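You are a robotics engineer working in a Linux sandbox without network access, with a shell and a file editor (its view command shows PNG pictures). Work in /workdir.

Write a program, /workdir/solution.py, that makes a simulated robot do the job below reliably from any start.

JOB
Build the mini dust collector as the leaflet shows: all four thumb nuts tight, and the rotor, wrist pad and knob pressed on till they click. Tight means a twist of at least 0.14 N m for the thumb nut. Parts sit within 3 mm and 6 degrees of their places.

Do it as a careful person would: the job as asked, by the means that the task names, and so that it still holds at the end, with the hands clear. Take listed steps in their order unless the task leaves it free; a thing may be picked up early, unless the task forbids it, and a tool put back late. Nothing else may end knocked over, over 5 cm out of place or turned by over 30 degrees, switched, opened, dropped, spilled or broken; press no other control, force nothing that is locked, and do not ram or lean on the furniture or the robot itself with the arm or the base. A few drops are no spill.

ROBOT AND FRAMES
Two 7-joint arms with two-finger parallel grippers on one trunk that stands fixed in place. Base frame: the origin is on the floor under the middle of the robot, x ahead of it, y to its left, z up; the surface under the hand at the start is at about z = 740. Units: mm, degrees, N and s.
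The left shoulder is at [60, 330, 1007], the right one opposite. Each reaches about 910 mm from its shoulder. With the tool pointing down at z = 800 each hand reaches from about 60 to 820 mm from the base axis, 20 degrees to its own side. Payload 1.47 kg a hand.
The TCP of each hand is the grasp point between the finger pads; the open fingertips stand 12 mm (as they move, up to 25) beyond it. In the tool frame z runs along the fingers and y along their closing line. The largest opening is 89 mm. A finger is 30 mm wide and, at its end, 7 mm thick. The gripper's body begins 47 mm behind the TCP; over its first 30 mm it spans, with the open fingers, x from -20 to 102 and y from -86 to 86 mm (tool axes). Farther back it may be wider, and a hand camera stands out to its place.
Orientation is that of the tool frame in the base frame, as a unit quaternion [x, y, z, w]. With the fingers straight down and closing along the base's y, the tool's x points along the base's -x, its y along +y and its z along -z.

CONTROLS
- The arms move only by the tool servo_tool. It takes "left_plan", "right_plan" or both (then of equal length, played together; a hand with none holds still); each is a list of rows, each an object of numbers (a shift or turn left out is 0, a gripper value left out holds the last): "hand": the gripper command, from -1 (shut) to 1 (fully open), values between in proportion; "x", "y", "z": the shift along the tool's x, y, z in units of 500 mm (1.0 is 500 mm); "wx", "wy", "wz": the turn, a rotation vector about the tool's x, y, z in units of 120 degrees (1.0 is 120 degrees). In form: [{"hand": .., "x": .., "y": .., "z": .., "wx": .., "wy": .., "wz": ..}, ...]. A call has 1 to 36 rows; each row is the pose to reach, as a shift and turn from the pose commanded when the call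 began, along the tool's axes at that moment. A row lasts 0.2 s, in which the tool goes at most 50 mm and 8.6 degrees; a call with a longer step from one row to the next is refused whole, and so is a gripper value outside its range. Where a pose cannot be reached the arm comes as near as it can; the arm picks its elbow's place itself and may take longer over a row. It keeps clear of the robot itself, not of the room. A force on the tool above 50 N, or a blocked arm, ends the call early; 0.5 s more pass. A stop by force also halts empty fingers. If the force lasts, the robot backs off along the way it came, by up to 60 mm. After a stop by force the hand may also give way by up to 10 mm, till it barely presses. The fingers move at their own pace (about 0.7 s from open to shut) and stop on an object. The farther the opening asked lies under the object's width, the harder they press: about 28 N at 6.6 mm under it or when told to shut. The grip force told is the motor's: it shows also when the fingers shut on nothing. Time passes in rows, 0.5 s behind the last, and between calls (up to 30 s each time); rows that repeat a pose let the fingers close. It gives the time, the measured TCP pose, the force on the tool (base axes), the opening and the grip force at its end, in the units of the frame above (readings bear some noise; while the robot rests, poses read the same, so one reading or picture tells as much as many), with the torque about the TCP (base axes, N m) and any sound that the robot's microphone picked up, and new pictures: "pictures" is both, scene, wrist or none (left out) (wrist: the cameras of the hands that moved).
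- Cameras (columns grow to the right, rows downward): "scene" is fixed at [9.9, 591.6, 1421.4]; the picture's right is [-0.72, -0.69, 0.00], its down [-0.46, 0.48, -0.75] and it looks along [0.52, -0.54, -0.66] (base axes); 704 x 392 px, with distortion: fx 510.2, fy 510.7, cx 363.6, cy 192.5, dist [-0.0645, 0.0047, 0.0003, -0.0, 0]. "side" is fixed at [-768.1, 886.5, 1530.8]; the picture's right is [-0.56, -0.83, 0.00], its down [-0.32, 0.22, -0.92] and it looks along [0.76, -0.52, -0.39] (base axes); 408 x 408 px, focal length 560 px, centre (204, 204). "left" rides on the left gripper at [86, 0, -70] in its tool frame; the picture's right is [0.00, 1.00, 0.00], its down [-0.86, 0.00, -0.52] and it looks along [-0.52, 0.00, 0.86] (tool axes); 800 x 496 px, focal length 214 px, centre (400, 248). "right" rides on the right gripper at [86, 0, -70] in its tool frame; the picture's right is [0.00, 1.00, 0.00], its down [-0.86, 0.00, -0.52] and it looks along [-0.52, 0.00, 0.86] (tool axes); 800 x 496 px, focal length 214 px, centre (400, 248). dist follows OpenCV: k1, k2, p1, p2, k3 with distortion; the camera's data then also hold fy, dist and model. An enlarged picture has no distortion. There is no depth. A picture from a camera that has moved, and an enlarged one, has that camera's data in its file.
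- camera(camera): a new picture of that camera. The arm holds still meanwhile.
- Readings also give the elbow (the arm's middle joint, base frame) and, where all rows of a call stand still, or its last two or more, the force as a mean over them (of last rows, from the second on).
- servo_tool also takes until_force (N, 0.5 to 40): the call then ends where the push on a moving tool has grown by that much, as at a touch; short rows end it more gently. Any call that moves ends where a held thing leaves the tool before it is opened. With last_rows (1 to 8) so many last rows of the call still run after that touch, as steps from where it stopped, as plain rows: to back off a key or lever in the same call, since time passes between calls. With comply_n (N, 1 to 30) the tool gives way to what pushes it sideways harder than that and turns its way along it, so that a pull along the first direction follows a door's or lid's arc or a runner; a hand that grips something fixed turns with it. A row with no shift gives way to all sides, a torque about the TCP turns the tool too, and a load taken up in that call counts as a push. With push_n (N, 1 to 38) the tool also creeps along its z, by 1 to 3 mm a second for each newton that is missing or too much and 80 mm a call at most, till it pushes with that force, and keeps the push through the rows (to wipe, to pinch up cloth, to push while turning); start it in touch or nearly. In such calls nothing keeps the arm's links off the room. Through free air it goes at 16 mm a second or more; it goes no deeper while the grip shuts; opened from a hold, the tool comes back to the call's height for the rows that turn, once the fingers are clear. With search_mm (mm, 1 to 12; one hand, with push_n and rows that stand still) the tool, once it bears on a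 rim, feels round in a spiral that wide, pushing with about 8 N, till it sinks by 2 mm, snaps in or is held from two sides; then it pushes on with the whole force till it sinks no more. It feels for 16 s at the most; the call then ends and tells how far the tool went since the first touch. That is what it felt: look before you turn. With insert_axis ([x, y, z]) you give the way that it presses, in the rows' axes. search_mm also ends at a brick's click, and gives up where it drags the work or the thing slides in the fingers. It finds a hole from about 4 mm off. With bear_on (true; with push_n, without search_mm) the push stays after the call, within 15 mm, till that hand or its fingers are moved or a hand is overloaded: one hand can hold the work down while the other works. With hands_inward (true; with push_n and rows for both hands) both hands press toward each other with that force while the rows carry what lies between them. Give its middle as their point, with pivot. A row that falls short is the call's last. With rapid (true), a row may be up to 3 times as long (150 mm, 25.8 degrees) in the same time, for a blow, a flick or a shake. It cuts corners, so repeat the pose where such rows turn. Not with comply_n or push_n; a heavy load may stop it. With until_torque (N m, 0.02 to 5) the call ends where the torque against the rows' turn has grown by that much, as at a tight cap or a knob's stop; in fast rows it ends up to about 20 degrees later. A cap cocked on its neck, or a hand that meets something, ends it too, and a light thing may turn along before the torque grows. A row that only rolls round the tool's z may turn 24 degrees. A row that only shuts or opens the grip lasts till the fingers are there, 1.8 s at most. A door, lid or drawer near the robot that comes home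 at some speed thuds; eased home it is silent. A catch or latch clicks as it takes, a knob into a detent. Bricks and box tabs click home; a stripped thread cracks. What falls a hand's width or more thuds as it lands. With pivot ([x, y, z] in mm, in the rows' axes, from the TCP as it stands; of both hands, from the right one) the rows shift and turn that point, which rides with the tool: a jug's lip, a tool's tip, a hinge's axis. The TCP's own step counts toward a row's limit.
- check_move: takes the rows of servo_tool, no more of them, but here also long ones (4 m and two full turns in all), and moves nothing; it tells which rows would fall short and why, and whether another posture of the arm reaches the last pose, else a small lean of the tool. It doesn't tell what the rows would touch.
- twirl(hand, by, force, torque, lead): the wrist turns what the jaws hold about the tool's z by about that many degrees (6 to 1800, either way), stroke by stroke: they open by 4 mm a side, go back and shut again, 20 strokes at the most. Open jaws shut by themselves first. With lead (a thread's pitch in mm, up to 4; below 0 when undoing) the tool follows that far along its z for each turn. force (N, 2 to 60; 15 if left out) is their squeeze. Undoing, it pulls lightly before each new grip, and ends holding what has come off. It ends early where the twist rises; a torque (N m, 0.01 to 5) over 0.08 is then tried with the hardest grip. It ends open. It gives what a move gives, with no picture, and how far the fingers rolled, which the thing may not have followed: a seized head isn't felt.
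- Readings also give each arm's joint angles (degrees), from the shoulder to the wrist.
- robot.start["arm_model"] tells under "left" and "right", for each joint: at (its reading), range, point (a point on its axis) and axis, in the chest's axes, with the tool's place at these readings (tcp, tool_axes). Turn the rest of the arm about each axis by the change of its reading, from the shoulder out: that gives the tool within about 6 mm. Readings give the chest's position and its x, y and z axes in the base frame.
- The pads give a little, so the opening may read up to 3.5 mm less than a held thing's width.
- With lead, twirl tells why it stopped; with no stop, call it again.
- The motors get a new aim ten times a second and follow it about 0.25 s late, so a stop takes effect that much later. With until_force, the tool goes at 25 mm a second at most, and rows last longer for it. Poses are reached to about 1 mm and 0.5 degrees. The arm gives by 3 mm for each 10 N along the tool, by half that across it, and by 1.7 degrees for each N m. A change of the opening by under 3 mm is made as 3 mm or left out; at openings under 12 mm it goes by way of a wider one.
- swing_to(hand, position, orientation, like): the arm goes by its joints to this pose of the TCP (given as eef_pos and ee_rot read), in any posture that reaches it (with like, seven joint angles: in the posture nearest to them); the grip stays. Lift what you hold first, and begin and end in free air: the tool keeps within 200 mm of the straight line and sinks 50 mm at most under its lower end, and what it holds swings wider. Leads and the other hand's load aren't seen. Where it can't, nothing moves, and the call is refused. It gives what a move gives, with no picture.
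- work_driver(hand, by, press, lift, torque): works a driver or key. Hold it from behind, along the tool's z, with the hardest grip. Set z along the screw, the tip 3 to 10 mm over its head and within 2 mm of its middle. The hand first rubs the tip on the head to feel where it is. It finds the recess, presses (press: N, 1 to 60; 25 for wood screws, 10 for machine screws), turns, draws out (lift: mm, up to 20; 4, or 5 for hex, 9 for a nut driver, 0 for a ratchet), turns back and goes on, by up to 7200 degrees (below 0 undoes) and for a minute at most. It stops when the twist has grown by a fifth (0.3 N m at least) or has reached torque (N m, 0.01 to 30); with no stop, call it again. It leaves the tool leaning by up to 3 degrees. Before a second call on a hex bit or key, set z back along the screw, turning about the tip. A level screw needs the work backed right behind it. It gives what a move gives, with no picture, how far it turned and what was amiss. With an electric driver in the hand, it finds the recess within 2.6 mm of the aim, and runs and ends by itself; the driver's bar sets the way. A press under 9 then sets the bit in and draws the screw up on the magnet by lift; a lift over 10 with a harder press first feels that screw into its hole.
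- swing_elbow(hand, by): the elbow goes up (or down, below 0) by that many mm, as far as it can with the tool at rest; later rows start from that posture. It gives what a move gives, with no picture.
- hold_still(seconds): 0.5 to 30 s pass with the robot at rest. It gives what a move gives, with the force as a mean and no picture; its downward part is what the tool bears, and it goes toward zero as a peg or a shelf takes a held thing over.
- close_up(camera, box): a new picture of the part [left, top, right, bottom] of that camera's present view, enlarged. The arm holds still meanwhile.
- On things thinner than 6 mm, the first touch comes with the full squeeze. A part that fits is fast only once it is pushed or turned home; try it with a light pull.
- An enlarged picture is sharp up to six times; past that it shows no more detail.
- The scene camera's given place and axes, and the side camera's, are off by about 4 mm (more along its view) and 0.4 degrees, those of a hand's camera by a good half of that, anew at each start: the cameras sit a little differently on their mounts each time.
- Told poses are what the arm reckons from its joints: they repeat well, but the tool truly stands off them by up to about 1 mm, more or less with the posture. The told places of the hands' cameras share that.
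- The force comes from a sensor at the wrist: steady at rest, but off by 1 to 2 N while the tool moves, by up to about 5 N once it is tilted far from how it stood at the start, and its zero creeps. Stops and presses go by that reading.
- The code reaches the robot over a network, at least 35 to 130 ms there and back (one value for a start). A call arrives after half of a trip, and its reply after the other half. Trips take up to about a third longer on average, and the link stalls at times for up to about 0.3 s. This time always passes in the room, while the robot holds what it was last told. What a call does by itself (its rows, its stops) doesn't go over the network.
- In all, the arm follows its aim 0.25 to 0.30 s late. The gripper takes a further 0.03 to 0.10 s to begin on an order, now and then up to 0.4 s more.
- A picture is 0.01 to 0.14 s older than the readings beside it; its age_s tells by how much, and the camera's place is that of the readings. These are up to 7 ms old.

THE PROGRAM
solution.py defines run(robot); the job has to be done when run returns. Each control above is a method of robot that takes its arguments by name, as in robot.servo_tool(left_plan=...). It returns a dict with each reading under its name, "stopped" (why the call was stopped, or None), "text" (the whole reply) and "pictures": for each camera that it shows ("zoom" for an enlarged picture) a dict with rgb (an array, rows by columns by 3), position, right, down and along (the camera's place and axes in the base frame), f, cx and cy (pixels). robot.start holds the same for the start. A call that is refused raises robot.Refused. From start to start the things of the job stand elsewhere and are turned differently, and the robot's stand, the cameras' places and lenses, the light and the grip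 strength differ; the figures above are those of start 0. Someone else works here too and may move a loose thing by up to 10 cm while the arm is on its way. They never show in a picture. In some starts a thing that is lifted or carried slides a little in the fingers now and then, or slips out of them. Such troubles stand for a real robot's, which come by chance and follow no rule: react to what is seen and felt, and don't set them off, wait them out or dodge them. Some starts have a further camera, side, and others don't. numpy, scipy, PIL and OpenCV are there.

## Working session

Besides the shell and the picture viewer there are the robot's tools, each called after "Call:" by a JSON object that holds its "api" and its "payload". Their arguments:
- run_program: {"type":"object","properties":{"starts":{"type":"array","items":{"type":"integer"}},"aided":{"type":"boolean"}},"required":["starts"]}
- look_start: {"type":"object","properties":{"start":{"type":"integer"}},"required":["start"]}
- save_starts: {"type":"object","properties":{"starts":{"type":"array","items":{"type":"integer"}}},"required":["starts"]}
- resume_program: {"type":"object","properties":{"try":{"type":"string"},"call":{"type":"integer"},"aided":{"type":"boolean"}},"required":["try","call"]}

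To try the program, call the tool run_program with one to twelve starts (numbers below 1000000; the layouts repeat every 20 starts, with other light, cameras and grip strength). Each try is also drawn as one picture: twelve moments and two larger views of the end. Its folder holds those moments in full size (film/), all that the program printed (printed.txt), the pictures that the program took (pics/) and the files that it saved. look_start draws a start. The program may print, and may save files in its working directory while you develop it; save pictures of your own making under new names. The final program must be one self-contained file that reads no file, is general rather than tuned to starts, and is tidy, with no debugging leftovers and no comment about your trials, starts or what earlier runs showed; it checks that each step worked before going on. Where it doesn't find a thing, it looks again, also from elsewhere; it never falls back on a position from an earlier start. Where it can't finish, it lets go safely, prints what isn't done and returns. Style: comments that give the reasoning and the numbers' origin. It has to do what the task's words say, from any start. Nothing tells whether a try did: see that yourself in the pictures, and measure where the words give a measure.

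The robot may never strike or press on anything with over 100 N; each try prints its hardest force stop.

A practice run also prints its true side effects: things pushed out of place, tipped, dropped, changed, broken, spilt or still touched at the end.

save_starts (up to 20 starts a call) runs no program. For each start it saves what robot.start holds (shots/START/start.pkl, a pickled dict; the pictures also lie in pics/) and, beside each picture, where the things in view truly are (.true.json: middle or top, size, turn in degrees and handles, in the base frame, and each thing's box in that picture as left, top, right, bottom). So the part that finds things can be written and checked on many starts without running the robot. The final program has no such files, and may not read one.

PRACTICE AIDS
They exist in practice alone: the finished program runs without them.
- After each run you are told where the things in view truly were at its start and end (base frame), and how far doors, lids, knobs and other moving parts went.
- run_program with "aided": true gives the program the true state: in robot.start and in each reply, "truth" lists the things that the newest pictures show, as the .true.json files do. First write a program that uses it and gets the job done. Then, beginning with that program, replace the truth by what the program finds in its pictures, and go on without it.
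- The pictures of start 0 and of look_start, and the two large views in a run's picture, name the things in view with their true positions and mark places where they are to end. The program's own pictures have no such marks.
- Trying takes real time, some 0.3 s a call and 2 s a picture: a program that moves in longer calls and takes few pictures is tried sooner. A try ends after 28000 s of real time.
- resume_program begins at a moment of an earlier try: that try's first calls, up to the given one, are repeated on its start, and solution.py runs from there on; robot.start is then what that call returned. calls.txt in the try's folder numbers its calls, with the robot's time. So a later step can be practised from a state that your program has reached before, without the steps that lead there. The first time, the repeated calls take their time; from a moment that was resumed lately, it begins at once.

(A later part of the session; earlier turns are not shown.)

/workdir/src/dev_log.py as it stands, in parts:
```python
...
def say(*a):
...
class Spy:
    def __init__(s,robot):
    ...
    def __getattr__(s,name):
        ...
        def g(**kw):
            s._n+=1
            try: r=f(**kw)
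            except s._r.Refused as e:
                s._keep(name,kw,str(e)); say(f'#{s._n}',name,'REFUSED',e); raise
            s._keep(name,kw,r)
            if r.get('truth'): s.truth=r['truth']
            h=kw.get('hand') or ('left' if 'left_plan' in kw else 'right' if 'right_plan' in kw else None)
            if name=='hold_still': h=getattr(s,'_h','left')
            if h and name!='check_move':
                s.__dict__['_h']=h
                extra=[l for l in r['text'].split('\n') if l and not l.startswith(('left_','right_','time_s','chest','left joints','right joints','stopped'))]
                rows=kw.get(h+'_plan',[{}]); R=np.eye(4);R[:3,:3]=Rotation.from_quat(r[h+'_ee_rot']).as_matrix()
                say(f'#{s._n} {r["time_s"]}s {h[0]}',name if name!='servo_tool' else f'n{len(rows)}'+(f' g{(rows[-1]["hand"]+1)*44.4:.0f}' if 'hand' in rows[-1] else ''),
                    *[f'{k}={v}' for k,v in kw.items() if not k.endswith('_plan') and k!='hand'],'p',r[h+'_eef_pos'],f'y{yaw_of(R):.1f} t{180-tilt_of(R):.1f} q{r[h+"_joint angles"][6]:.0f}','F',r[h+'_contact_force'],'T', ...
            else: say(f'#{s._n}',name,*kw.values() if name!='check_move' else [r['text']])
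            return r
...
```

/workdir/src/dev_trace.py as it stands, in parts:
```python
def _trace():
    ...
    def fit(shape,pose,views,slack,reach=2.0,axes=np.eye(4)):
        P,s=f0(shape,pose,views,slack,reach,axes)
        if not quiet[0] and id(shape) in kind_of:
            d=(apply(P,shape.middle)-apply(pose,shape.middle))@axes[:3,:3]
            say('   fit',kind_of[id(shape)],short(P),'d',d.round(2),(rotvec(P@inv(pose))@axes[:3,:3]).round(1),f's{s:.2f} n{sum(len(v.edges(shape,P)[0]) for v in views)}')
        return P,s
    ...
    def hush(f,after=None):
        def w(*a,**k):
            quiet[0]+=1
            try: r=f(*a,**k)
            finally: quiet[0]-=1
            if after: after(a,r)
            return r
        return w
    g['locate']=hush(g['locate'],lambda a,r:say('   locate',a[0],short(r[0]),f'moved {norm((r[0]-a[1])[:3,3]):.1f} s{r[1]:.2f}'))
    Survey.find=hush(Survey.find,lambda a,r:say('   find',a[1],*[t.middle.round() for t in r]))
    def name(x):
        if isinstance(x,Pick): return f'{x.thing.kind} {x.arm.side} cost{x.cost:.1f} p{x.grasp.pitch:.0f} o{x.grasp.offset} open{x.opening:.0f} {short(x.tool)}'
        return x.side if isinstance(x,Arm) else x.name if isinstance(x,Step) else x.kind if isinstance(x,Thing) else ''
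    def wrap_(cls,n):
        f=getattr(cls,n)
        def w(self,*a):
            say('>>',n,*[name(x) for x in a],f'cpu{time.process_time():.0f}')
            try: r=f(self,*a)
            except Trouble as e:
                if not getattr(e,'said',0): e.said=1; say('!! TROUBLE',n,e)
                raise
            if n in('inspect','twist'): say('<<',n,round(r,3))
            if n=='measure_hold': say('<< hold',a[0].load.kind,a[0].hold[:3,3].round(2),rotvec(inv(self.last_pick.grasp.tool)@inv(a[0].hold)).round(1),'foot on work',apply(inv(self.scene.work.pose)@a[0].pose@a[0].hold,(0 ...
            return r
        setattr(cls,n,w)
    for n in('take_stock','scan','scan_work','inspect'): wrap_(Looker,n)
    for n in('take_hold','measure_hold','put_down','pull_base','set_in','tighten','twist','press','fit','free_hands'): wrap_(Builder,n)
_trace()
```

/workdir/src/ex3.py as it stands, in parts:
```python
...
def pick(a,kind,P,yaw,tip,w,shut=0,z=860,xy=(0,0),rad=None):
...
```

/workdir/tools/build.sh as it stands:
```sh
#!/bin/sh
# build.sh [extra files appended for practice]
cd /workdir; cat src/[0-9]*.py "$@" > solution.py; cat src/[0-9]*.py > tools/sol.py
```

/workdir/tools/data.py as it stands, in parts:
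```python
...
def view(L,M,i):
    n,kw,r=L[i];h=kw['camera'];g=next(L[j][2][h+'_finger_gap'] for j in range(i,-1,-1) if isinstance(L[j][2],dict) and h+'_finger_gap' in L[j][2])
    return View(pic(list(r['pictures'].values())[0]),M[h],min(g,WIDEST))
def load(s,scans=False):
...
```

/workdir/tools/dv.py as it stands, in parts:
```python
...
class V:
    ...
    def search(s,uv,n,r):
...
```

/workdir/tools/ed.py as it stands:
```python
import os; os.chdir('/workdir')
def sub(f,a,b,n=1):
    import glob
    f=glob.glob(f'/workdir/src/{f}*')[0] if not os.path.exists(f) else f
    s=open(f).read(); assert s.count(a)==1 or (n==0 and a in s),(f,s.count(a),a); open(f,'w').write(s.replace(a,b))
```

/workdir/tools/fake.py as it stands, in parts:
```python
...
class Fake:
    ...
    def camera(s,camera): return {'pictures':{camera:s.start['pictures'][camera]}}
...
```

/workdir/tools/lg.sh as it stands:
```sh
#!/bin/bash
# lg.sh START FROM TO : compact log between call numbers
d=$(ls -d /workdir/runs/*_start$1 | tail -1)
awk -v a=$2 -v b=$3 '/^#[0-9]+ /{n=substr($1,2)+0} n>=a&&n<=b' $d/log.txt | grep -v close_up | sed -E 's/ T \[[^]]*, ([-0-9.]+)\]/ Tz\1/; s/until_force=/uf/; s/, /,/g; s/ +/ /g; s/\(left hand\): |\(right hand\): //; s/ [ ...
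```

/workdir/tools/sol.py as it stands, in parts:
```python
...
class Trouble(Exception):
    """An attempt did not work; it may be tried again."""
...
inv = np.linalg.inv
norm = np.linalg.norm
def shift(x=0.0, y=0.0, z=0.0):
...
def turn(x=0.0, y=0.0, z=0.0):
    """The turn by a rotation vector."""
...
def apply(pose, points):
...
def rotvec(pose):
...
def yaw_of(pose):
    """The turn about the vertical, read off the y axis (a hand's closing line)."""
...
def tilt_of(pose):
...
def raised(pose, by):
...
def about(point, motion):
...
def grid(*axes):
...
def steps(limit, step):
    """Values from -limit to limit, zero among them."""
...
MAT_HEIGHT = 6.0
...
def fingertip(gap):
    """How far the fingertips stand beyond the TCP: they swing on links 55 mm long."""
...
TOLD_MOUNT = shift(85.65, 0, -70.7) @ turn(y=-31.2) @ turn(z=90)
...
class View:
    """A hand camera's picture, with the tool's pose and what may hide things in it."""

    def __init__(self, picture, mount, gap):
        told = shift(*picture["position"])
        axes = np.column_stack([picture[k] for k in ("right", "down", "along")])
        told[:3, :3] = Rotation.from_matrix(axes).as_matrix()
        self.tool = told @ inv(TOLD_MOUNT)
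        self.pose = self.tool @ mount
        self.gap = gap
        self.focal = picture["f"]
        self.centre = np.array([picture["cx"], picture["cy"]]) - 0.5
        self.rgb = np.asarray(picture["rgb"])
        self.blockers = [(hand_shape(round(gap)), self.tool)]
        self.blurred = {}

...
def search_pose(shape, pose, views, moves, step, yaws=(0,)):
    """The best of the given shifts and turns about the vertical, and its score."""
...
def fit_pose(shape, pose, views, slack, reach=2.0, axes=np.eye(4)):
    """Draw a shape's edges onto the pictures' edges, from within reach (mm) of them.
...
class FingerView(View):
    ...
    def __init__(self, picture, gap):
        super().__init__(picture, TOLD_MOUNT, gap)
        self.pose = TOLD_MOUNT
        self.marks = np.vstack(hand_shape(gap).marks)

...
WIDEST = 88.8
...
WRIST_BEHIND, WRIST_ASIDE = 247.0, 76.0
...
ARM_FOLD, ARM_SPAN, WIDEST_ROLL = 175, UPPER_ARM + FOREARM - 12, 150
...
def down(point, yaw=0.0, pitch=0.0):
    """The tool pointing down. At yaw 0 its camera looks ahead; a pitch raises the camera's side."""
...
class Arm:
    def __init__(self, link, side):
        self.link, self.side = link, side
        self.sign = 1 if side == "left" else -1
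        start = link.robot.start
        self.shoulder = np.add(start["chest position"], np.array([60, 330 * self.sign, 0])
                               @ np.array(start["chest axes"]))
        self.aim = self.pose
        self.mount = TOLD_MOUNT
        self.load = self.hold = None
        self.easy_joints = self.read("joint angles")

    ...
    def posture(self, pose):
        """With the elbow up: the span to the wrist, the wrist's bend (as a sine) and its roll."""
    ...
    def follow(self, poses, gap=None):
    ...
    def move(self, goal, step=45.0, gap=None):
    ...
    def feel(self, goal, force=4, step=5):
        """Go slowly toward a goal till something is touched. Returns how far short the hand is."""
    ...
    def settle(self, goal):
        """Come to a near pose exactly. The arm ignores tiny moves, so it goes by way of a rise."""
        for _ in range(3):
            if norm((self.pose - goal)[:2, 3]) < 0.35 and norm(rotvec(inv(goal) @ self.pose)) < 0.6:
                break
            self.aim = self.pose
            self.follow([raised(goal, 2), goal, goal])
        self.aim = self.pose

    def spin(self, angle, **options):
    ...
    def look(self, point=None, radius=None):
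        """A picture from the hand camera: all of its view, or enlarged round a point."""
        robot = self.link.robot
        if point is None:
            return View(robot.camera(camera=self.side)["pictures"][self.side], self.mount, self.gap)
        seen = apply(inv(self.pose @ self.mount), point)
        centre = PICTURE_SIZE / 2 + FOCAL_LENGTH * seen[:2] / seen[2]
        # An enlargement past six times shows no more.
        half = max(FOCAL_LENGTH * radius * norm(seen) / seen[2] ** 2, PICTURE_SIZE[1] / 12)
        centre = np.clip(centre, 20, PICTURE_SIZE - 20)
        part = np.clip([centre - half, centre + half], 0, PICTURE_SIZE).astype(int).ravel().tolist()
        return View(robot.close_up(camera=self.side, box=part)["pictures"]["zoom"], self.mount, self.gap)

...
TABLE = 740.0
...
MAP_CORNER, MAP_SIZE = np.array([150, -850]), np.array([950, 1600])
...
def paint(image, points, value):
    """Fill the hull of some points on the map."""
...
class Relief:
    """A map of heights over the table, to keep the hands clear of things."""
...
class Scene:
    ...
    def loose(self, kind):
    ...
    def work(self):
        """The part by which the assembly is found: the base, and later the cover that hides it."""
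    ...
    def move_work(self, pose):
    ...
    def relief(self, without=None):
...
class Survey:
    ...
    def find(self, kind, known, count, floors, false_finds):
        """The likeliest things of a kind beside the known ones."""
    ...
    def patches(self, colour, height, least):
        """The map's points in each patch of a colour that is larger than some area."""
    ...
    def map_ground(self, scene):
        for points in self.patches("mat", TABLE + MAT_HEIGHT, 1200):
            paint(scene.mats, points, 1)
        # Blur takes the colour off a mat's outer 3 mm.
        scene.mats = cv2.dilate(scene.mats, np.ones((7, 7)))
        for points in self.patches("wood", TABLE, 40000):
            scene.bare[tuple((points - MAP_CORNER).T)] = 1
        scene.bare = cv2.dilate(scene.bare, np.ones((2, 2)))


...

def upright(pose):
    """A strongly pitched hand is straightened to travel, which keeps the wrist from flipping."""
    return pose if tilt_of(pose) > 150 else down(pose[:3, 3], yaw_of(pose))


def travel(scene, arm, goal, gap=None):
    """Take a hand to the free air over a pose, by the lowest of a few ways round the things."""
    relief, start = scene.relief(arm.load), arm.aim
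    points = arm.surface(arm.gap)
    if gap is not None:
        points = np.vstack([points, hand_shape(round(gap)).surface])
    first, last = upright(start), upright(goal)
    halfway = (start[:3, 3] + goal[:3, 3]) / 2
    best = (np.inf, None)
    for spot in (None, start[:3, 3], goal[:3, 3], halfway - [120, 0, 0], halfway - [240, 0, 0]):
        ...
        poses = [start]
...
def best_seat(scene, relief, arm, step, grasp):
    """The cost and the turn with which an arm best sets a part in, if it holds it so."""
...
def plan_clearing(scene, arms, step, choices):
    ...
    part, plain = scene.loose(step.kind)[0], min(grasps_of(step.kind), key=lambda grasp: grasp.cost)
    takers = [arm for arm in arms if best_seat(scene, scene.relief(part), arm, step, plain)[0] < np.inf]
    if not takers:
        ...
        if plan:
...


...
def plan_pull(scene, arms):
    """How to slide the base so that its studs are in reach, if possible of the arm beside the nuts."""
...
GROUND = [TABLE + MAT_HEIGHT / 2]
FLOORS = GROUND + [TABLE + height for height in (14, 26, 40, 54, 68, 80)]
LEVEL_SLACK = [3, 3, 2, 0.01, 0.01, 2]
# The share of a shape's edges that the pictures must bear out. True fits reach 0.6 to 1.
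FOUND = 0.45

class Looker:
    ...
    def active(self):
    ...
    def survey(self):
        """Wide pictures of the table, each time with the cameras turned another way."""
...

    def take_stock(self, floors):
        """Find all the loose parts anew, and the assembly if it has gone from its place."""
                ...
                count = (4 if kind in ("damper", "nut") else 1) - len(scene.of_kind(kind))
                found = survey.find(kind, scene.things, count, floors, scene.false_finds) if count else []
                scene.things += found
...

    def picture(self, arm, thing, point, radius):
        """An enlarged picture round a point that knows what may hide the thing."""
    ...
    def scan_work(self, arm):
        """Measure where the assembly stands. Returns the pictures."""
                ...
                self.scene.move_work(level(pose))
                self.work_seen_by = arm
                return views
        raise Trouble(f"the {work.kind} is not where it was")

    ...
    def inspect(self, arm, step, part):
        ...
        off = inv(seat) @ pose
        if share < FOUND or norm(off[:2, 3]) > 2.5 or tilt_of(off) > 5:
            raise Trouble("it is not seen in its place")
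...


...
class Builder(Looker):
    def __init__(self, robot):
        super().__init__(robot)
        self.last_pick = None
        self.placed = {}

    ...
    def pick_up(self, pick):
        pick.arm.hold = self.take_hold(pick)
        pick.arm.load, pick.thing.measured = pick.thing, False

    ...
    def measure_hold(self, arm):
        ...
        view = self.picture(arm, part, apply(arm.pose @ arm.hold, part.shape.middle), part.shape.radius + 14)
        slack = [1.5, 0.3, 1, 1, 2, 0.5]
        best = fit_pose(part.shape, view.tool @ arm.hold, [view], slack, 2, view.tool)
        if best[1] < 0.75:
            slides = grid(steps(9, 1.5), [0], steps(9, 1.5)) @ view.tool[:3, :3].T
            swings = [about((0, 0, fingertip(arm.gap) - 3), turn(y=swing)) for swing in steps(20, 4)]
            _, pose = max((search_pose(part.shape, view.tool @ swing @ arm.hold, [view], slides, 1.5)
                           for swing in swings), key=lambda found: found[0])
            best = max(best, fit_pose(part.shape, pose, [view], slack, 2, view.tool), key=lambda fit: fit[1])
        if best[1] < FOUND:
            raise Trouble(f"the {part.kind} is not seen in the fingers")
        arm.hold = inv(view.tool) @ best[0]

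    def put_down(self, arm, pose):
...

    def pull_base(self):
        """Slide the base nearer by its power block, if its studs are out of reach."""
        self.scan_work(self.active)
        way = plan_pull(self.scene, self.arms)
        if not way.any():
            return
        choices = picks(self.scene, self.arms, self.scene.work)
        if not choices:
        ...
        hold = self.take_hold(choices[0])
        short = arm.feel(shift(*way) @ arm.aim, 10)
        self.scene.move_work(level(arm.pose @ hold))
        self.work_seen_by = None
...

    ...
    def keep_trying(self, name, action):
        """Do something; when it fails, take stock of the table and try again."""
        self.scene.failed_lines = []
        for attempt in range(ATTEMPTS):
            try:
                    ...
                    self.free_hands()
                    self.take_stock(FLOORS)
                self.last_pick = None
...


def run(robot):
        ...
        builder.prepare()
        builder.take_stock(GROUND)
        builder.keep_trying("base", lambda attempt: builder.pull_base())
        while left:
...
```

View /workdir/pics/a.png

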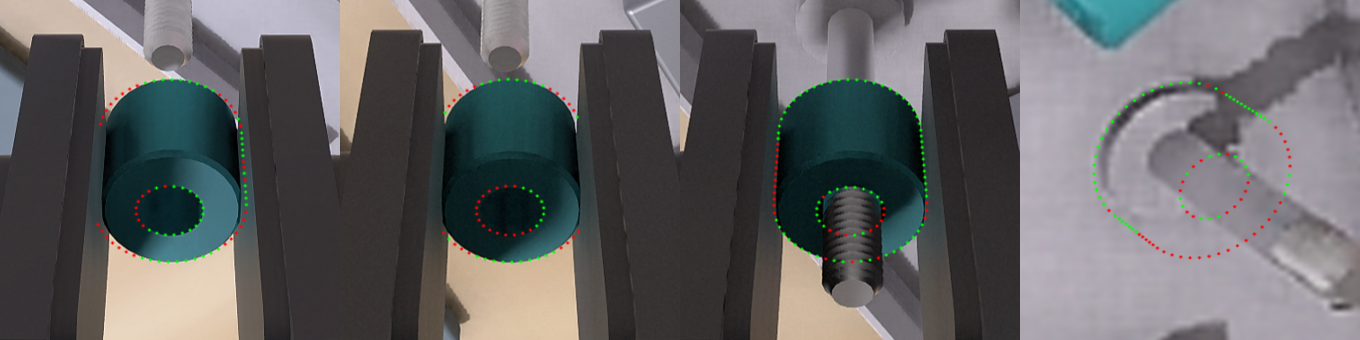

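```bash
cd /workdir; grep "<< hold" runs/012_start200/log.txt | tail -2; PYTHONPATH=tools python3 - <<'E'
from ed import *
sub('30','''    def __init__(self, picture, mount, gap):
        told = shift(*picture["position"])
        axes = np.column_stack([picture[k] for k in ("right", "down", "along")])
        told[:3, :3] = Rotation.from_matrix(axes).as_matrix()
        self.tool = told @ inv(TOLD_MOUNT)
''','''    def __init__(self, picture, tcp, mount, gap):
        axes = np.column_stack([picture[k] for k in ("right", "down", "along")])
        self.tool = shift(*tcp)
        self.tool[:3, :3] = Rotation.from_matrix(axes).as_matrix() @ TOLD_MOUNT[:3, :3].T
''')
sub('30','super().__init__(picture, TOLD_MOUNT, gap)','super().__init__(picture, (0, 0, 0), TOLD_MOUNT, gap)')
sub('40','''        self.aim = self.pose
        self.mount''','''        self.height_error = 0.0
        self.aim = self.pose
        self.mount''')
sub('40','''.as_matrix()
        return pose
''','''.as_matrix()
        return raised(pose, -self.height_error)
''')
sub('40','''        robot = self.link.robot
        if point is None:
            return View(robot.camera(camera=self.side)["pictures"][self.side], self.mount, self.gap)
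''','''        robot, hand = self.link.robot, (self.pose[:3, 3], self.mount, self.gap)
        if point is None:
            return View(robot.camera(camera=self.side)["pictures"][self.side], *hand)
''')
sub('40','["pictures"]["zoom"], self.mount, self.gap)','["pictures"]["zoom"], *hand)')
sub('40','''< 0.35 and norm(rotvec(inv(goal) @ self.pose)) < 0.6:
                break
            self.aim = self.pose
            self.follow([raised(goal, 2), goal, goal])
        self.aim = self.pose
''','''< 0.4 and norm(rotvec(inv(goal) @ self.pose)) < 0.7:
                break
            self.follow([raised(goal, 2), goal, goal])
''')
sub('55','''        for points in self.patches("mat", TABLE + MAT_HEIGHT, 1200):
            paint(scene.mats, points, 1)
        # Blur takes the colour off a mat's outer 3 mm.
        scene.mats = cv2.dilate(scene.mats, np.ones((7, 7)))
        for points in self.patches("wood", TABLE, 40000):
            scene.bare[tuple((points - MAP_CORNER).T)] = 1
        scene.bare = cv2.dilate(scene.bare, np.ones((2, 2)))''','''        mats, bare = np.zeros((2, *MAP_SIZE), np.uint8)
        for points in self.patches("mat", TABLE + MAT_HEIGHT, 1200):
            paint(mats, points, 1)
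        for points in self.patches("wood", TABLE, 40000):
            bare[tuple((points - MAP_CORNER).T)] = 1
        # Blur takes the colour off a mat's outer 3 mm.
        scene.mats |= cv2.dilate(mats, np.ones((7, 7)))
        scene.bare |= cv2.dilate(bare, np.ones((2, 2)))''')
sub('60','''def upright(pose):
    """A strongly pitched hand is straightened to travel, which keeps the wrist from flipping."""
    return pose if tilt_of(pose) > 150 else down(pose[:3, 3], yaw_of(pose))''','''def upright(arm, pose):
    """A strongly pitched hand is straightened to travel, which keeps the wrist from flipping."""
    if tilt_of(pose) > 152:
        return pose
    under_wrist = (*apply(pose, (0, 0, -WRIST_BEHIND))[:2], pose[2, 3])
    return min((down(point, yaw_of(pose)) for point in (pose[:3, 3], under_wrist)),
               key=lambda each: max(arm.posture(each)[0], ARM_SPAN - 30))''')
sub('60','upright(start), upright(goal)','upright(arm, start), upright(arm, goal)')
sub('70','''    takers = [arm for arm in arms if best_seat(scene, scene.relief(part), arm, step, plain)[0] < np.inf]''','''    relief = Relief(scene.mats, [thing for thing in scene.things if thing not in scene.loose(step.kind)])
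    takers = [arm for arm in arms if best_seat(scene, relief, arm, step, plain)[0] < np.inf]''')
sub('80','''    def take_stock(self, floors):''','''    def take_stock(self, lost=None):''')
sub('80','''                found = survey.find(kind''','''                floors = FLOORS if kind == lost else GROUND
                found = survey.find(kind''')
sub('80','builder.take_stock(GROUND)','builder.take_stock()')
sub('80','self.take_stock(FLOORS)','self.take_stock(self.lifted)')
sub('80','''        self.scene.failed_lines = []
''','''        self.scene.failed_lines, self.lifted = [], None
''')
sub('80','self.last_pick = None\n        self.placed','self.last_pick = self.lifted = None\n        self.placed')
sub('80','pick.arm.load, pick.thing.measured = pick.thing, False','pick.arm.load, pick.thing.measured, self.lifted = pick.thing, False, pick.thing.kind')
sub('80','''        slack = [1.5, 0.3, 1, 1, 2, 0.5]
        best = fit_pose(part.shape, view.tool @ arm.hold, [view], slack, 2, view.tool)
        if best[1] < 0.75:
            slides = grid(steps(9, 1.5), [0], steps(9, 1.5)) @ view.tool[:3, :3].T
            swings = [about((0, 0, fingertip(arm.gap) - 3), turn(y=swing)) for swing in steps(20, 4)]
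            _, pose = max((search_pose(part.shape, view.tool @ swing @ arm.hold, [view], slides, 1.5)
                           for swing in swings), key=lambda found: found[0])
            best = max(best, fit_pose(part.shape, pose, [view], slack, 2, view.tool), key=lambda fit: fit[1])
        if best[1] < FOUND:
            raise Trouble(f"the {part.kind} is not seen in the fingers")
        arm.hold = inv(view.tool) @ best[0]
''','''        # Rubber is squashed to the fingers' opening.
        squash = np.diag([1, min(arm.gap / 16, 1) if part.kind == "damper" else 1, 1, 1])
        hold, slack = squash @ arm.hold, [1, 0.3, 1, 1, 2, 0.5]
        pose, share = fit_pose(part.shape, view.tool @ hold, [view], slack, 2, view.tool)
        if share < 0.85:
            # One picture tells little of depth, so only slides up and down are tried.
            slides = grid([0], [0], steps(9, 1))
            swings = [about((0, 0, fingertip(arm.gap) - 3), turn(y=swing)) for swing in steps(24, 4)]
            _, slid = max((search_pose(part.shape, view.tool @ swing @ hold, [view], slides, 1)
                           for swing in swings), key=lambda found: found[0])
            slid = fit_pose(part.shape, slid, [view], slack, 2, view.tool)
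            if slid[1] > share + 0.12:
                pose, share = slid
        if share < FOUND:
            raise Trouble(f"the {part.kind} is not seen in the fingers")
        arm.hold = inv(view.tool) @ pose @ inv(hold) @ arm.hold
''')
sub('80','''    def pull_base(self):
        """Slide the base nearer by its power block, if its studs are out of reach."""
        self.scan_work(self.active)
        way = plan_pull(self.scene, self.arms)
        if not way.any():
            return
        choices''','''    def set_base(self):
        """Bring the base within reach, and learn from it how far each arm's told height is off."""
        self.gauge_height(self.active)
        way = plan_pull(self.scene, self.arms)
        if way.any():
            self.pull_base(way)
        for arm in self.arms:
            self.gauge_height(arm)

    def gauge_height(self, arm):
        self.scan_work(arm)
        arm, error = self.work_seen_by, self.scene.work.pose[2, 3] - TABLE
        arm.height_error, arm.aim = arm.height_error + error, raised(arm.aim, -error)
        self.scene.move_work(raised(self.scene.work.pose, -error))

    def pull_base(self, way):
        """Slide the base by its power block, with that end raised a little so that it can't dig in."""
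        choices''')
sub('80','''        short = arm.feel(shift(*way) @ arm.aim, 10)
''','''        arm.move(raised(arm.aim, 3))
        short = arm.feel(shift(*way) @ arm.aim, 10)
        arm.feel(raised(arm.aim, -3), 3, 1)
''')
sub('80','builder.pull_base()','builder.set_base()')
sub('80','self.work_seen_by = arm\n','self.work_seen_by = self.active\n')
sub('80','if share < FOUND or norm(off[:2, 3]) > 2.5','if share < SURELY_FOUND or norm(off[:2, 3]) > 2.5')
sub('80','''True fits reach 0.6 to 1.
FOUND = 0.45''','''True fits reach 0.65 to 1;
# an empty seat, which is shaped like its part, can reach 0.45.
FOUND, SURELY_FOUND = 0.45, 0.58''')
sub('dev_trace',"            if n=='measure_hold'","            if n=='gauge_height': say('CORR',self.active.side,-self.active.height_error)\n            if n=='measure_hold'")
sub('dev_trace',"'pull_base',","'pull_base','gauge_height',")
sub('dev_trace',"for v in views)}')","for v in views)}','R'+str(rotvec(P).round(1)))")
sub('dev_trace',"s{r[1]:.2f}'))","s{r[1]:.2f}','R'+str(rotvec(r[0]).round(1))))")
sub('tools/data.py',"""g=next(L[j][2][h+'_finger_gap'] for j""","""r0=next(L[j][2] for j""")
sub('tools/data.py',"[0]),M[h],min(g,WIDEST))","[0]),r0[h+'_eef_pos'],M[h],min(r0[h+'_finger_gap'],WIDEST))")
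sub('tools/lg.sh',"s/until_force=/uf/;","s/until_force=/uf/; s/ R\\[.*//;")
E
sh tools/build.sh src/dev_log.py src/dev_trace.py; python3 -c "import solution"
```

```text
<< hold damper [-9.91  0.24 34.22] [ 0.3 23.8 -0. ] foot on work [ 40.21 -20.86  41.49]
<< hold damper [-10.74   0.21  37.43] [ 0.4 39.9  0. ] foot on work [ 42.83 -18.07  34.15]
```

Call:
{"api": "run_program", "payload": {"starts": [200,215]}}

```text
start 200: the program ran to its end; ended at 1407 s after 791 calls; force stops 0; side effects: none; picture: runs/013_start200/film.png
truly, at the start (base frame, mm): collector base middle [613.0, 7.0, 767.0], turned -80.0 degrees; rubber damper middle [444.0, 369.0, 752.0], turned 126.0 degrees; rubber damper middle [478.0, 325.0, 752.0], turned 125.0 degrees; rubber damper middle [502.0, 359.0, 752.0], turned -90.0 degrees; rubber damper middle [425.0, 333.0, 746.0], turned 169.0 degrees; fan frame middle [635.0, 195.0, 756.0], turned -87.0 degrees; collector cover middle [585.0, -168.0, 780.0], turned -90.0 degrees; pleated filter middle [441.0, -397.0, 752.0], turned 5.0 degrees; grille middle [667.0, -397.0, 754.0], turned 122.0 degrees; thumb nut middle [546.0, 359.0, 754.0], turned -90.0 degrees; thumb nut middle [552.0, 297.0, 754.0], turned 31.0 degrees; thumb nut middle [590.0, 359.0, 754.0], turned -90.0 degrees; thumb nut middle [592.0, 290.0, 754.0], turned -90.0 degrees; fan rotor middle [506.0, 187.0, 760.0], turned -87.0 degrees; wrist pad middle [662.0, 380.0, 754.0], turned -174.0 degrees; speed knob middle [627.0, 335.0, 754.0], turned -90.0 degrees
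truly, at the end (base frame, mm): collector base middle [578.0, 30.0, 767.0], turned -80.0 degrees; rubber damper middle [566.0, -13.0, 758.0], turned 135.0 degrees; rubber damper middle [633.0, 81.0, 758.0], turned 150.0 degrees; rubber damper middle [552.0, 67.0, 758.0], turned -124.0 degrees; rubber damper middle [646.0, 0.0, 758.0], turned 128.0 degrees; fan frame middle [599.0, 34.0, 774.0], turned -80.0 degrees; collector cover middle [577.0, 30.0, 789.0], turned -80.0 degrees; pleated filter middle [599.0, 34.0, 810.0], turned 100.0 degrees; grille middle [599.0, 35.0, 825.0], turned 100.0 degrees; thumb nut middle [566.0, -13.0, 792.0], turned -169.0 degrees; thumb nut middle [633.0, 82.0, 792.0], turned 2.0 degrees; thumb nut middle [647.0, 0.0, 792.0], turned -130.0 degrees; thumb nut middle [552.0, 68.0, 792.0], turned -109.0 degrees; fan rotor middle [600.0, 34.0, 782.0], turned -82.0 degrees; wrist pad middle [511.0, 38.0, 829.0], turned 100.0 degrees; speed knob middle [522.0, -27.0, 828.0], turned -45.0 degrees
rotor: the left arm was stopped: it fell short
knob: the left arm was stopped: it fell short
knob: the right arm was stopped: it fell short
wrist pad: the left arm was stopped: it fell short
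wrist pad: the right arm was stopped: it fell short
The dust collector is built.

start 215: the program ran to its end; ended at 1551 s after 909 calls; force stops 0; side effects: none; picture: runs/013_start215/film.png
truly, at the start (base frame, mm): collector base middle [549.0, -130.0, 767.0], turned -87.0 degrees; rubber damper middle [415.0, 235.0, 752.0], turned 157.0 degrees; rubber damper middle [408.0, 192.0, 752.0], turned 171.0 degrees; rubber damper middle [452.0, 209.0, 752.0], turned -90.0 degrees; rubber damper middle [397.0, 139.0, 752.0], turned 131.0 degrees; fan frame middle [586.0, 32.0, 756.0], turned -88.0 degrees; collector cover middle [478.0, -307.0, 780.0], turned -89.0 degrees; pleated filter middle [422.0, -529.0, 752.0], turned 162.0 degrees; grille middle [591.0, -529.0, 754.0], turned 159.0 degrees; thumb nut middle [496.0, 209.0, 754.0], turned -90.0 degrees; thumb nut middle [496.0, 161.0, 754.0], turned -90.0 degrees; thumb nut middle [540.0, 209.0, 754.0], turned -90.0 degrees; thumb nut middle [538.0, 146.0, 754.0], turned 21.0 degrees; fan rotor middle [456.0, 29.0, 760.0], turned -88.0 degrees; wrist pad middle [634.0, 174.0, 754.0], turned 81.0 degrees; speed knob middle [577.0, 185.0, 754.0], turned -90.0 degrees
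truly, at the end (base frame, mm): collector base middle [465.0, -111.0, 767.0], turned -87.0 degrees; rubber damper middle [444.0, -71.0, 758.0], turned 163.0 degrees; rubber damper middle [526.0, -66.0, 758.0], turned 161.0 degrees; rubber damper middle [530.0, -149.0, 758.0], turned -150.0 degrees; rubber damper middle [447.0, -153.0, 758.0], turned -169.0 degrees; fan frame middle [487.0, -110.0, 774.0], turned 2.0 degrees; collector cover middle [465.0, -110.0, 789.0], turned -88.0 degrees; pleated filter middle [487.0, -108.0, 810.0], turned 92.0 degrees; grille middle [487.0, -110.0, 825.0], turned 92.0 degrees; thumb nut middle [444.0, -70.0, 792.0], turned 173.0 degrees; thumb nut middle [448.0, -153.0, 792.0], turned 177.0 degrees; thumb nut middle [527.0, -67.0, 792.0], turned -141.0 degrees; thumb nut middle [530.0, -149.0, 792.0], turned 47.0 degrees; fan rotor middle [487.0, -110.0, 782.0], turned -135.0 degrees; wrist pad middle [400.0, -94.0, 829.0], turned 92.0 degrees; speed knob middle [403.0, -160.0, 828.0], turned -107.0 degrees
rotor: the left arm was stopped: it fell short
knob: the left arm was stopped: it fell short
wrist pad: the left arm was stopped: it fell short
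The dust collector is built.
```

View /workdir/runs/013_start200/film.png

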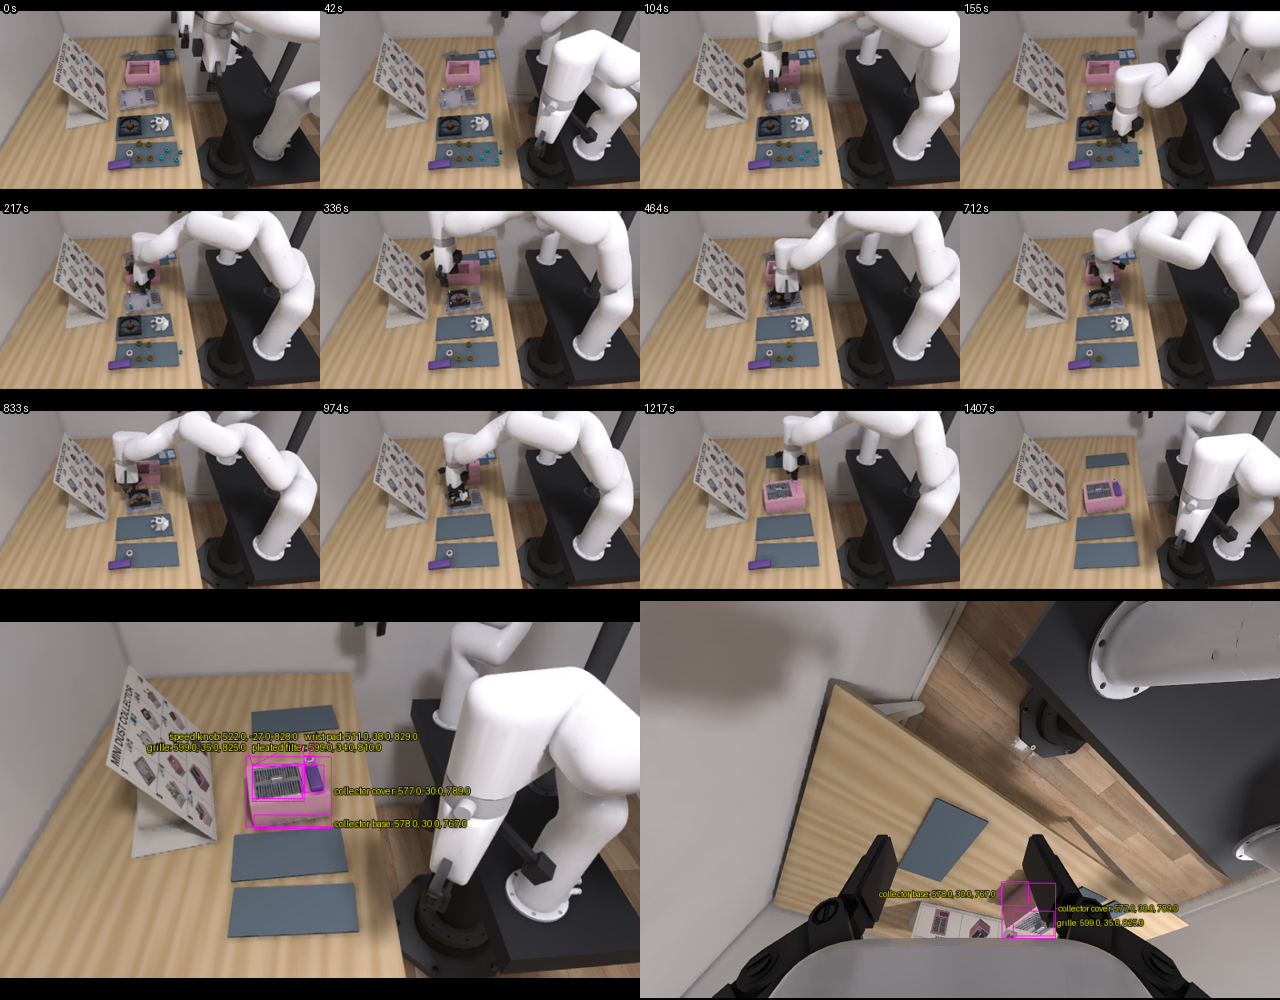

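```bash
cd /workdir; sec(){ awk -v a="$2" -v b="$3" '$0~a{f=1} f&&$0~b{exit} f' runs/013_start$1/log.txt | grep -v "close_up\| n3 p\|^>> meas" | sed -E 's/until_force=/uf/; s/ R\[.*//; s/, /,/g; s/ +/ /g; s/\((left|right) hand\): //; s/ [0-9.]+s ([lr]) / \1 /' | cut -c1-170; }; sec 200 ">> set_in .* rotor" "TROUBLE"; grep "<< inspect\|<< twist" runs/013_start2*/log.txt | awk '{printf "%s ", $3}'
```

```text
>> set_in left rotor cpu42
#540 l n13 p [600.2,32.7,857.0] y144.8 t0.3 q-8 F [-1.0,-0.1,-0.5] T [0.06,-0.14,-0.02] gap 34.1 28.2
 fit rotor [600.37 32.28 812.32] y144.9 t0.5 d [ 0.58 -0.03 -0.36] [-0. 0.3 0. ] s0.94 n111
<< hold rotor [ 0.36 -0.02 40.61] [ 0. -0.3 -0. ] foot on work [ 0.26 22.99 73.16]
 fit frame [598.53 32.03 762.85] y9.8 t0.0 d [-0.57 -0.41 0. ] [ 0. 0. -0.1] s0.77 n65
#543 l n6 uf4 p [598.7,32.7,830.6] y144.8 t0.3 q-8 F [-0.8,0.0,-0.6] T [0.04,-0.13,-0.02] gap 34.1 27.9
#547 l n8 uf3 p [598.5,32.4,823.4] y144.8 t0.3 q-8 F [-1.2,0.2,-0.5] T [0.0,-0.17,-0.03] gap 34.1 27.6
#548 l n8 uf3 p [598.8,32.8,816.4] y144.8 t0.3 q-8 F [0.5,0.2,-0.8] T [0.03,-0.17,-0.02] gap 34.1 28.1 STOP row 6 touch
 fit rotor [599.23 32.59 771.96] y144.9 t0.3 d [ 0.24 0. -0.24] [-0.1 0.3 0. ] s0.92 n111
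<< hold rotor [ 0.66 -0.01 40.37] [ 0.1 -0.5 -0. ] foot on work [-0.48 22.54 32.79]
#550 l n2 g50 p [597.8,31.9,816.6] y144.8 t0.3 q-7 F [-0.6,0.1,-0.3] T [0.01,-0.1,-0.02] gap 49.7 0.0
>> inspect left rotor rotor cpu42
>> scan_work left cpu42
#551 l n8 g89 p [611.6,116.3,971.4] y160.1 t0.5 q-1 F [-1.3,0.1,-0.4] T [0.01,-0.2,-0.02] gap 88.3 0.0
#553 l n7 g89 p [547.8,-61.2,970.8] y160.2 t0.2 q18 F [-0.7,-0.1,-0.5] T [0.04,-0.1,-0.01] gap 88.3 0.1
 fit base [577.68 28.76 739.95] y-80.6 t0.0 d [0.6 0.27 0.79] [-0. -0. 0.1] s0.78 n389
 fit base [577.68 28.77 739.96] y-80.6 t0.0 d [0. 0.01 0.01] [-0. -0. -0.] s0.78 n389
 fit rotor [599.49 31.91 768.5 ] y144.9 t1.0 d [ 0.11 -0.42 -0.15] [ 0. -1. 0.] s0.75 n219
<< inspect 0.851
>> press rotor rotor cpu43
#555 l n8 g0 p [599.9,32.4,855.8] y151.2 t0.2 q-1 F [-1.0,-0.2,-0.3] T [0.05,-0.15,-0.02] gap 0.0 20.7
#556 l n6 uf4 p [599.5,31.5,828.7] y151.2 t0.2 q-1 F [-1.1,-0.2,-0.1] T [0.07,-0.16,-0.02] gap 0.0 20.5
#557 l n21 uf3 p [599.8,31.8,825.4] y151.2 t0.2 q-1 F [-0.8,-0.1,0.1] T [0.02,-0.16,-0.02] gap 0.0 20.2 STOP row 7 touch
#558 l n8 push_n=10 p [600.0,31.6,825.2] y151.2 t0.3 q-1 F [-4.1,2.4,10.3] T [0.1,0.02,-0.02] gap 0.0 21.5
#559 l n8 push_n=18 p [599.9,31.6,825.1] y151.2 t0.5 q-1 F [-6.0,3.9,17.3] T [0.16,0.09,-0.02] gap 0.0 22.2
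#560 l n8 push_n=26 p [599.9,31.7,825.0] y151.2 t0.6 q-1 F [-7.9,4.5,25.3] T [0.22,0.23,-0.01] gap 0.0 22.1
#561 l n8 push_n=33 p [599.8,31.8,823.8] y151.2 t0.6 q-1 F [-12.0,6.9,33.1] T [0.26,0.36,-0.01] gap 0.0 22.4 heard: snap
#562 l n5 p [599.7,31.9,823.9] y151.2 t0.6 q-1 F [0.4,-0.2,9.4] T [0.09,-0.01,-0.01] gap 0.0 22.2
-0.723 -0.418 0.237 0.065 -0.046 5.93 0.23 0.168 5.327 0.21 -0.455 6.624 0.23 0.496 6.533 0.21 0.884 0.851 -0.029 0.245 -0.061 1.738 1.816 0.193 2.039 1.185 0.33 -0.046 -0.113 -0.589 0.468 5.86 0.02 0.02 0.2 -0.156 5.687 0.02 0.0 0.19 -0.014 5.679 0.23 -0.543 5.833 0.02 0.21 0.195 0.606 -0.365 0.042 0.173 -0.064 0.813 0.038 2.461 0.963 
```

```bash
cd /workdir; cat > tools/sec.sh <<'E'
#!/bin/bash
# sec.sh START from-regex to-regex [width]
d=$(ls -d /workdir/runs/*_start$1 | tail -1)
awk -v a="$2" -v b="$3" '!f&&$0~a{f=1;print;next} f{print} f&&$0~b{exit}' $d/log.txt | grep -v "close_up\| n3 p\|^>> meas" | sed -E 's/until_force=/uf/; s/ R\[.*//; s/ T \[[^]]*, ([-0-9.]+)\]/ Tz\1/; s/, /,/g; s/ +/ /g; s/\((left|right) hand\): //; s/ [0-9.]+s ([lr]) / \1 /' | cut -c1-${4:-150}
E
chmod +x tools/sec.sh; tools/sec.sh 215 ">> tighten" "<< inspect" | grep "until_torque\|twist" | cut -c1-140; tools/sec.sh 200 ">> twist" "<< twist" | awk '{printf "%s ", $(NF-3)}'; echo; cat > tools/st.py <<'E'
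"""summary statistics of logs: st.py glob"""
import sys,glob,re,collections,numpy as np
S=collections.defaultdict(list);D=collections.defaultdict(list);I=collections.defaultdict(list)
for f in sorted(g for a in sys.argv[1:] for g in glob.glob(f'/workdir/runs/{a}*/log.txt')):
    ctx='';n=0
    for l in open(f):
        w=l.split()
        if l.startswith('>>'):
            ctx=w[1];k=0
            if ctx=='set_in': n=0
            if ctx=='measure_hold': n+=1;ctx+=str(min(n,2))
        elif l.startswith('<< hold'): ctx='host';k=0;n>1 and I['in '+w[2]].append(float(re.findall(r'-?\d+\.?\d*',l)[-1]))
        elif l.startswith('<< inspect'): I[last].append(float(w[2]))
        elif l.startswith(('   fit','   locate')):
            k+=1;last=w[1];c='inspect' if ctx=='scan_work' and k==3 else ctx
            if c.startswith('measure') and k>1 or c=='scan_work' and k!=2: continue
            S[c,w[1]].append(float(re.search(r' s([\d.]+)',l)[1]))
            if c=='measure_hold1': D[w[1]].append([float(x) for x in re.search(r'd \[(.*?)\]',l)[1].split()])
for c in sorted({k[0] for k in S}): print(c,*[f'{k[1]} {min(v):.2f}/{np.median(v):.2f}' for k,v in S.items() if k[0]==c],sep='; ')
np.set_printoptions(precision=1,suppress=True)
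print('hold d',*[f'{k} {np.median(v,0)}±{np.std(v,0)}' for k,v in D.items()],sep='; ')
print('heights',*[f'{k} {min(v):.1f}..{max(v):.1f}' for k,v in I.items()],sep='; ')
E
python3 tools/st.py 013; grep -h "CORR\|real time" runs/013*/log.txt; grep -c ">> measure_hold" runs/013*/log.txt
```

```text
#245 l n11 until_torque=0.07 p [445.4,-70.3,811.7] y13.8 t0.1 q-102 F [0.5,-1.5,-2.3] Tz-0.03 gap 21.1 27.5
#249 l n11 until_torque=0.07 p [445.6,-70.2,811.9] y14.0 t0.2 q-102 F [-0.1,0.2,-0.2] Tz0.0 gap 21.1 27.4
#253 l n11 until_torque=0.07 p [446.3,-70.0,812.8] y13.9 t0.3 q-102 F [1.3,1.8,0.0] Tz-0.02 gap 21.1 28.2
#258 l n11 until_torque=0.07 p [445.6,-70.1,811.8] y13.8 t0.2 q-102 F [0.6,0.6,-0.2] Tz0.01 gap 21.1 28.0
#262 l n11 until_torque=0.07 p [445.5,-70.1,811.9] y13.6 t0.1 q-103 F [0.5,-0.6,-0.1] Tz0.01 gap 21.1 27.4
#269 l n11 until_torque=0.07 p [445.7,-70.0,811.9] y38.1 t0.1 q-81 F [0.4,-0.3,0.1] Tz-0.03 gap 21.1 28.1 STOP row 11 the torque grew by the
>> twist left cpu33
<< twist 0.02
#300 l n11 until_torque=0.07 p [445.4,-70.0,811.7] y70.6 t0.1 q-51 F [-0.2,0.5,0.0] Tz0.0 gap 21.8 28.4 STOP row 10 the torque grew by the a
>> twist left cpu33
<< twist 0.02
#329 l n11 until_torque=0.07 p [445.2,-70.3,811.9] y13.8 t0.1 q-102 F [0.6,-1.0,-2.2] Tz-0.03 gap 21.8 27.8
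#333 l n11 until_torque=0.07 p [445.4,-71.0,812.3] y111.0 t0.2 q-14 F [0.2,-0.3,-0.2] Tz-0.08 gap 21.1 27.9 STOP row 8 the torque grew by th
>> twist left cpu33
<< twist 0.2
>> Tz0.06 Tz0.11 Tz0.12 Tz0.16 Tz0.13 Tz-0.03 Tz0.12 Tz0.17 Tz0.16 Tz0.22 Tz0.0 Tz0.0 << twist 0.23 
host; base 0.58/0.83; frame 0.70/0.73; cover 0.80/0.97
inspect; damper 0.86/0.97; frame 0.85/0.86; nut 0.78/0.89; rotor 0.75/0.87; cover 0.92/0.95; filter 0.95/0.97; grille 0.73/0.80; knob 0.92/0.96; pad 0.98/0.99
measure_hold1; damper 0.85/0.95; frame 0.99/0.99; nut 0.93/0.95; rotor 0.94/0.94; cover 1.00/1.00; filter 0.97/0.97; grille 0.84/0.84; knob 0.80/0.84; pad 0.99/0.99
measure_hold2; damper 0.86/0.94; frame 0.92/0.93; nut 0.92/0.95; rotor 0.92/0.93; cover 0.88/0.94; filter 0.97/0.97; grille 0.76/0.79; knob 0.79/0.79; pad 0.97/0.98
scan; damper 0.96/0.98; nut 0.85/0.88; frame 0.97/0.97; knob 0.96/0.98; rotor 0.75/0.75; cover 0.99/0.99; filter 0.99/0.99; grille 0.85/0.90; pad 0.99/0.99
scan_work; base 0.66/0.78; cover 0.86/0.97
take_hold; base 0.79/0.79; damper 0.95/1.00; frame 0.97/0.97; nut 0.91/0.94; rotor 0.96/0.97; cover 0.99/0.99; filter 1.00/1.00; grille 0.86/0.89; knob 0.87/0.90; pad 1.00/1.00
hold d; damper [ 0.6 -0.  -0.8]±[0.5 0.  0.5]; frame [-0.1 -0.  -0.1]±[0.2 0.  0.1]; nut [-0.4  0.   0.5]±[0.2 0.  0.2]; rotor [ 0.4 -0.  -0.1]±[0.2 0.  0.2]; cover [ 0.1  0.1 -0. ]±[0.1 0.  0. ]; filter [-0.1 -0.1 -0.1]±[0.4 0.  0.2]; grille [-0.1 -0.1  0.1]±[0.1 0.  0.1]; knob [ 0.5  0.  -0.6]±[0.  0.  0.2]; pad [455.  -28.9 847. ]±[55.9 65.6  0.1]
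heights; in damper 31.8..55.6; damper -0.7..0.3; in frame 24.0..24.6; frame -0.0..0.5; in nut 49.2..51.7; nut -0.5..6.6; in rotor 28.8..32.8; rotor -0.4..0.9; in cover 8.7..8.9; cover 0.0..0.2; in filter 55.2..55.3; filter -0.1..0.2; in grille 68.1..68.2; grille -0.1..1.7; in knob 73.3..73.9; knob 0.0..1.8; in pad 73.0..73.1; pad 1.0..2.5
CORR right -0.33810263604414104
CORR right -0.5667210228051545
CORR left -4.064837358999284
real time 2081 cpu 78
CORR right -0.5204070454278735
CORR right -0.5385703138944109
CORR left -0.5986492260005889
real time 2593 cpu 78
runs/013_start200/log.txt:31
runs/013_start215/log.txt:37
```

```bash
cd /workdir; grep -h "<< hold damper\|>> set_in.*damper\|<< hold nut" runs/013_start215/log.txt | cut -c1-120 | head -28; grep -A4 ">> set_in.*damper" runs/013_start2*/log.txt | grep "fit damper" | sed 's/.*fit//' | cut -c1-110
```

```text
>> set_in left damper 1  cpu20
<< hold damper [ 0.03 -0.01 26.15] [ 0.   0.1 -0. ] foot on work [-40.61 -17.98  65.05]
<< hold damper [ 0.82  0.04 25.26] [ 0.4 -1.  -0. ] foot on work [-41.3  -18.51  32.92]
>> set_in left damper 2  cpu23
<< hold damper [ 0.93  0.02 25.7 ] [-0. -0.  0.] foot on work [-40.22  63.42  67.07]
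<< hold damper [ 2.06 -0.01 24.78] [ 0.1 -2.1 -0. ] foot on work [-40.78  63.82  32.94]
>> set_in left damper 3  cpu25
<< hold damper [ 0.63 -0.01 25.53] [ 0.  -0.2  0. ] foot on work [ 41.43 -18.33  67.15]
<< hold damper [ 1.49 -0.04 24.93] [-0.1 -2.9  0. ] foot on work [ 43.25 -18.63  46.87]
<< hold damper [ 2.24 -0.01 24.4 ] [-0.1 -4.1 -0. ] foot on work [ 41.79 -19.2   46.74]
<< hold damper [ 2.41 -0.02 23.87] [-0.2 -3.  -0. ] foot on work [ 42.69 -17.88  55.64]
<< hold damper [ 2.32 -0.02 23.65] [-0.1 -3.5 -0. ] foot on work [ 41.56 -20.09  32.37]
>> set_in left damper 4  cpu27
<< hold damper [ 0.29 -0.01 25.73] [-0.1  0.   0. ] foot on work [41.9  63.74 67.73]
<< hold damper [ 1.02  0.02 25.17] [-0. -3. -0.] foot on work [42.89 64.66 44.45]
<< hold damper [ 1.86 -0.02 24.68] [ 0.  -5.4 -0. ] foot on work [41.82 63.84 46.77]
<< hold damper [ 2.38 -0.02 24.28] [-0.1 -6.1 -0. ] foot on work [41.65 64.14 52.41]
<< hold damper [ 2.63 -0.02 24.08] [-0.2 -6.5  0. ] foot on work [42.07 62.87 49.78]
<< hold damper [ 2.53 -0.02 23.96] [-0.3 -8.1 -0. ] foot on work [40.58 63.74 33.62]
<< hold nut [-0.57 -0.02 29.25] [-0.2  0.3 -0. ] foot on work [-40.96 -19.65  63.91]
<< hold nut [-0.83 -0.18 28.79] [-0.5  1.  -0. ] foot on work [-41.73 -18.83  51.67]
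<< hold nut [-0.42  0.01 28.85] [-0.1  0.4 -0. ] foot on work [-41.62  63.29  65.32]
<< hold nut [-0.77  0.06 28.98] [ 0.   1.3 -0. ] foot on work [-41.15  62.92  49.22]
<< hold nut [-0.93 -0.02 29.39] [-0.1  0.4  0. ] foot on work [ 40.53 -21.43  65.54]
<< hold nut [-1.48 -0.01 29.71] [-0.3  0.5 -0. ] foot on work [ 40.42 -19.48  49.23]
<< hold nut [ 0.21  0.01 28.96] [-0.   0.1 -0. ] foot on work [41.52 62.88 65.36]
<< hold nut [ 0.41 -0.01 28.98] [-0.1  0.2 -0. ] foot on work [41.9  63.93 49.61]
 damper [558.73  67.61 807.1 ] y142.8 t0.1 d [ 0.72  0.02 -0.76] [0.  0.1 0. ] s0.85 n98 R[ -0.1   0.2 144.4]
 damper [638.43  80.46 805.68] y159.1 t0.5 d [-0.32 -0.01  0.22] [-0.   0.1 -0. ] s0.93 n98 R[ -0.5  -0.3 159.
 damper [449.84 -76.45 805.05] y-42.0 t0.1 d [ 0.54 -0.01 -0.55] [-0.  -0.1  0. ] s0.93 n98 R[ -0.1   0.  -42.
 damper [531.4  -72.23 805.8 ] y-42.1 t0.1 d [ 0.69  0.02 -1.08] [ 0.  0. -0.] s0.94 n98 R[  0.   -0.1 -42.1]
 damper [ 453.8  -158.03  807.07] y122.7 t0.5 d [ 0.82 -0.02 -0.93] [-0.   0.2 -0. ] s0.97 n98 R[ -0.3   0.5 1
```

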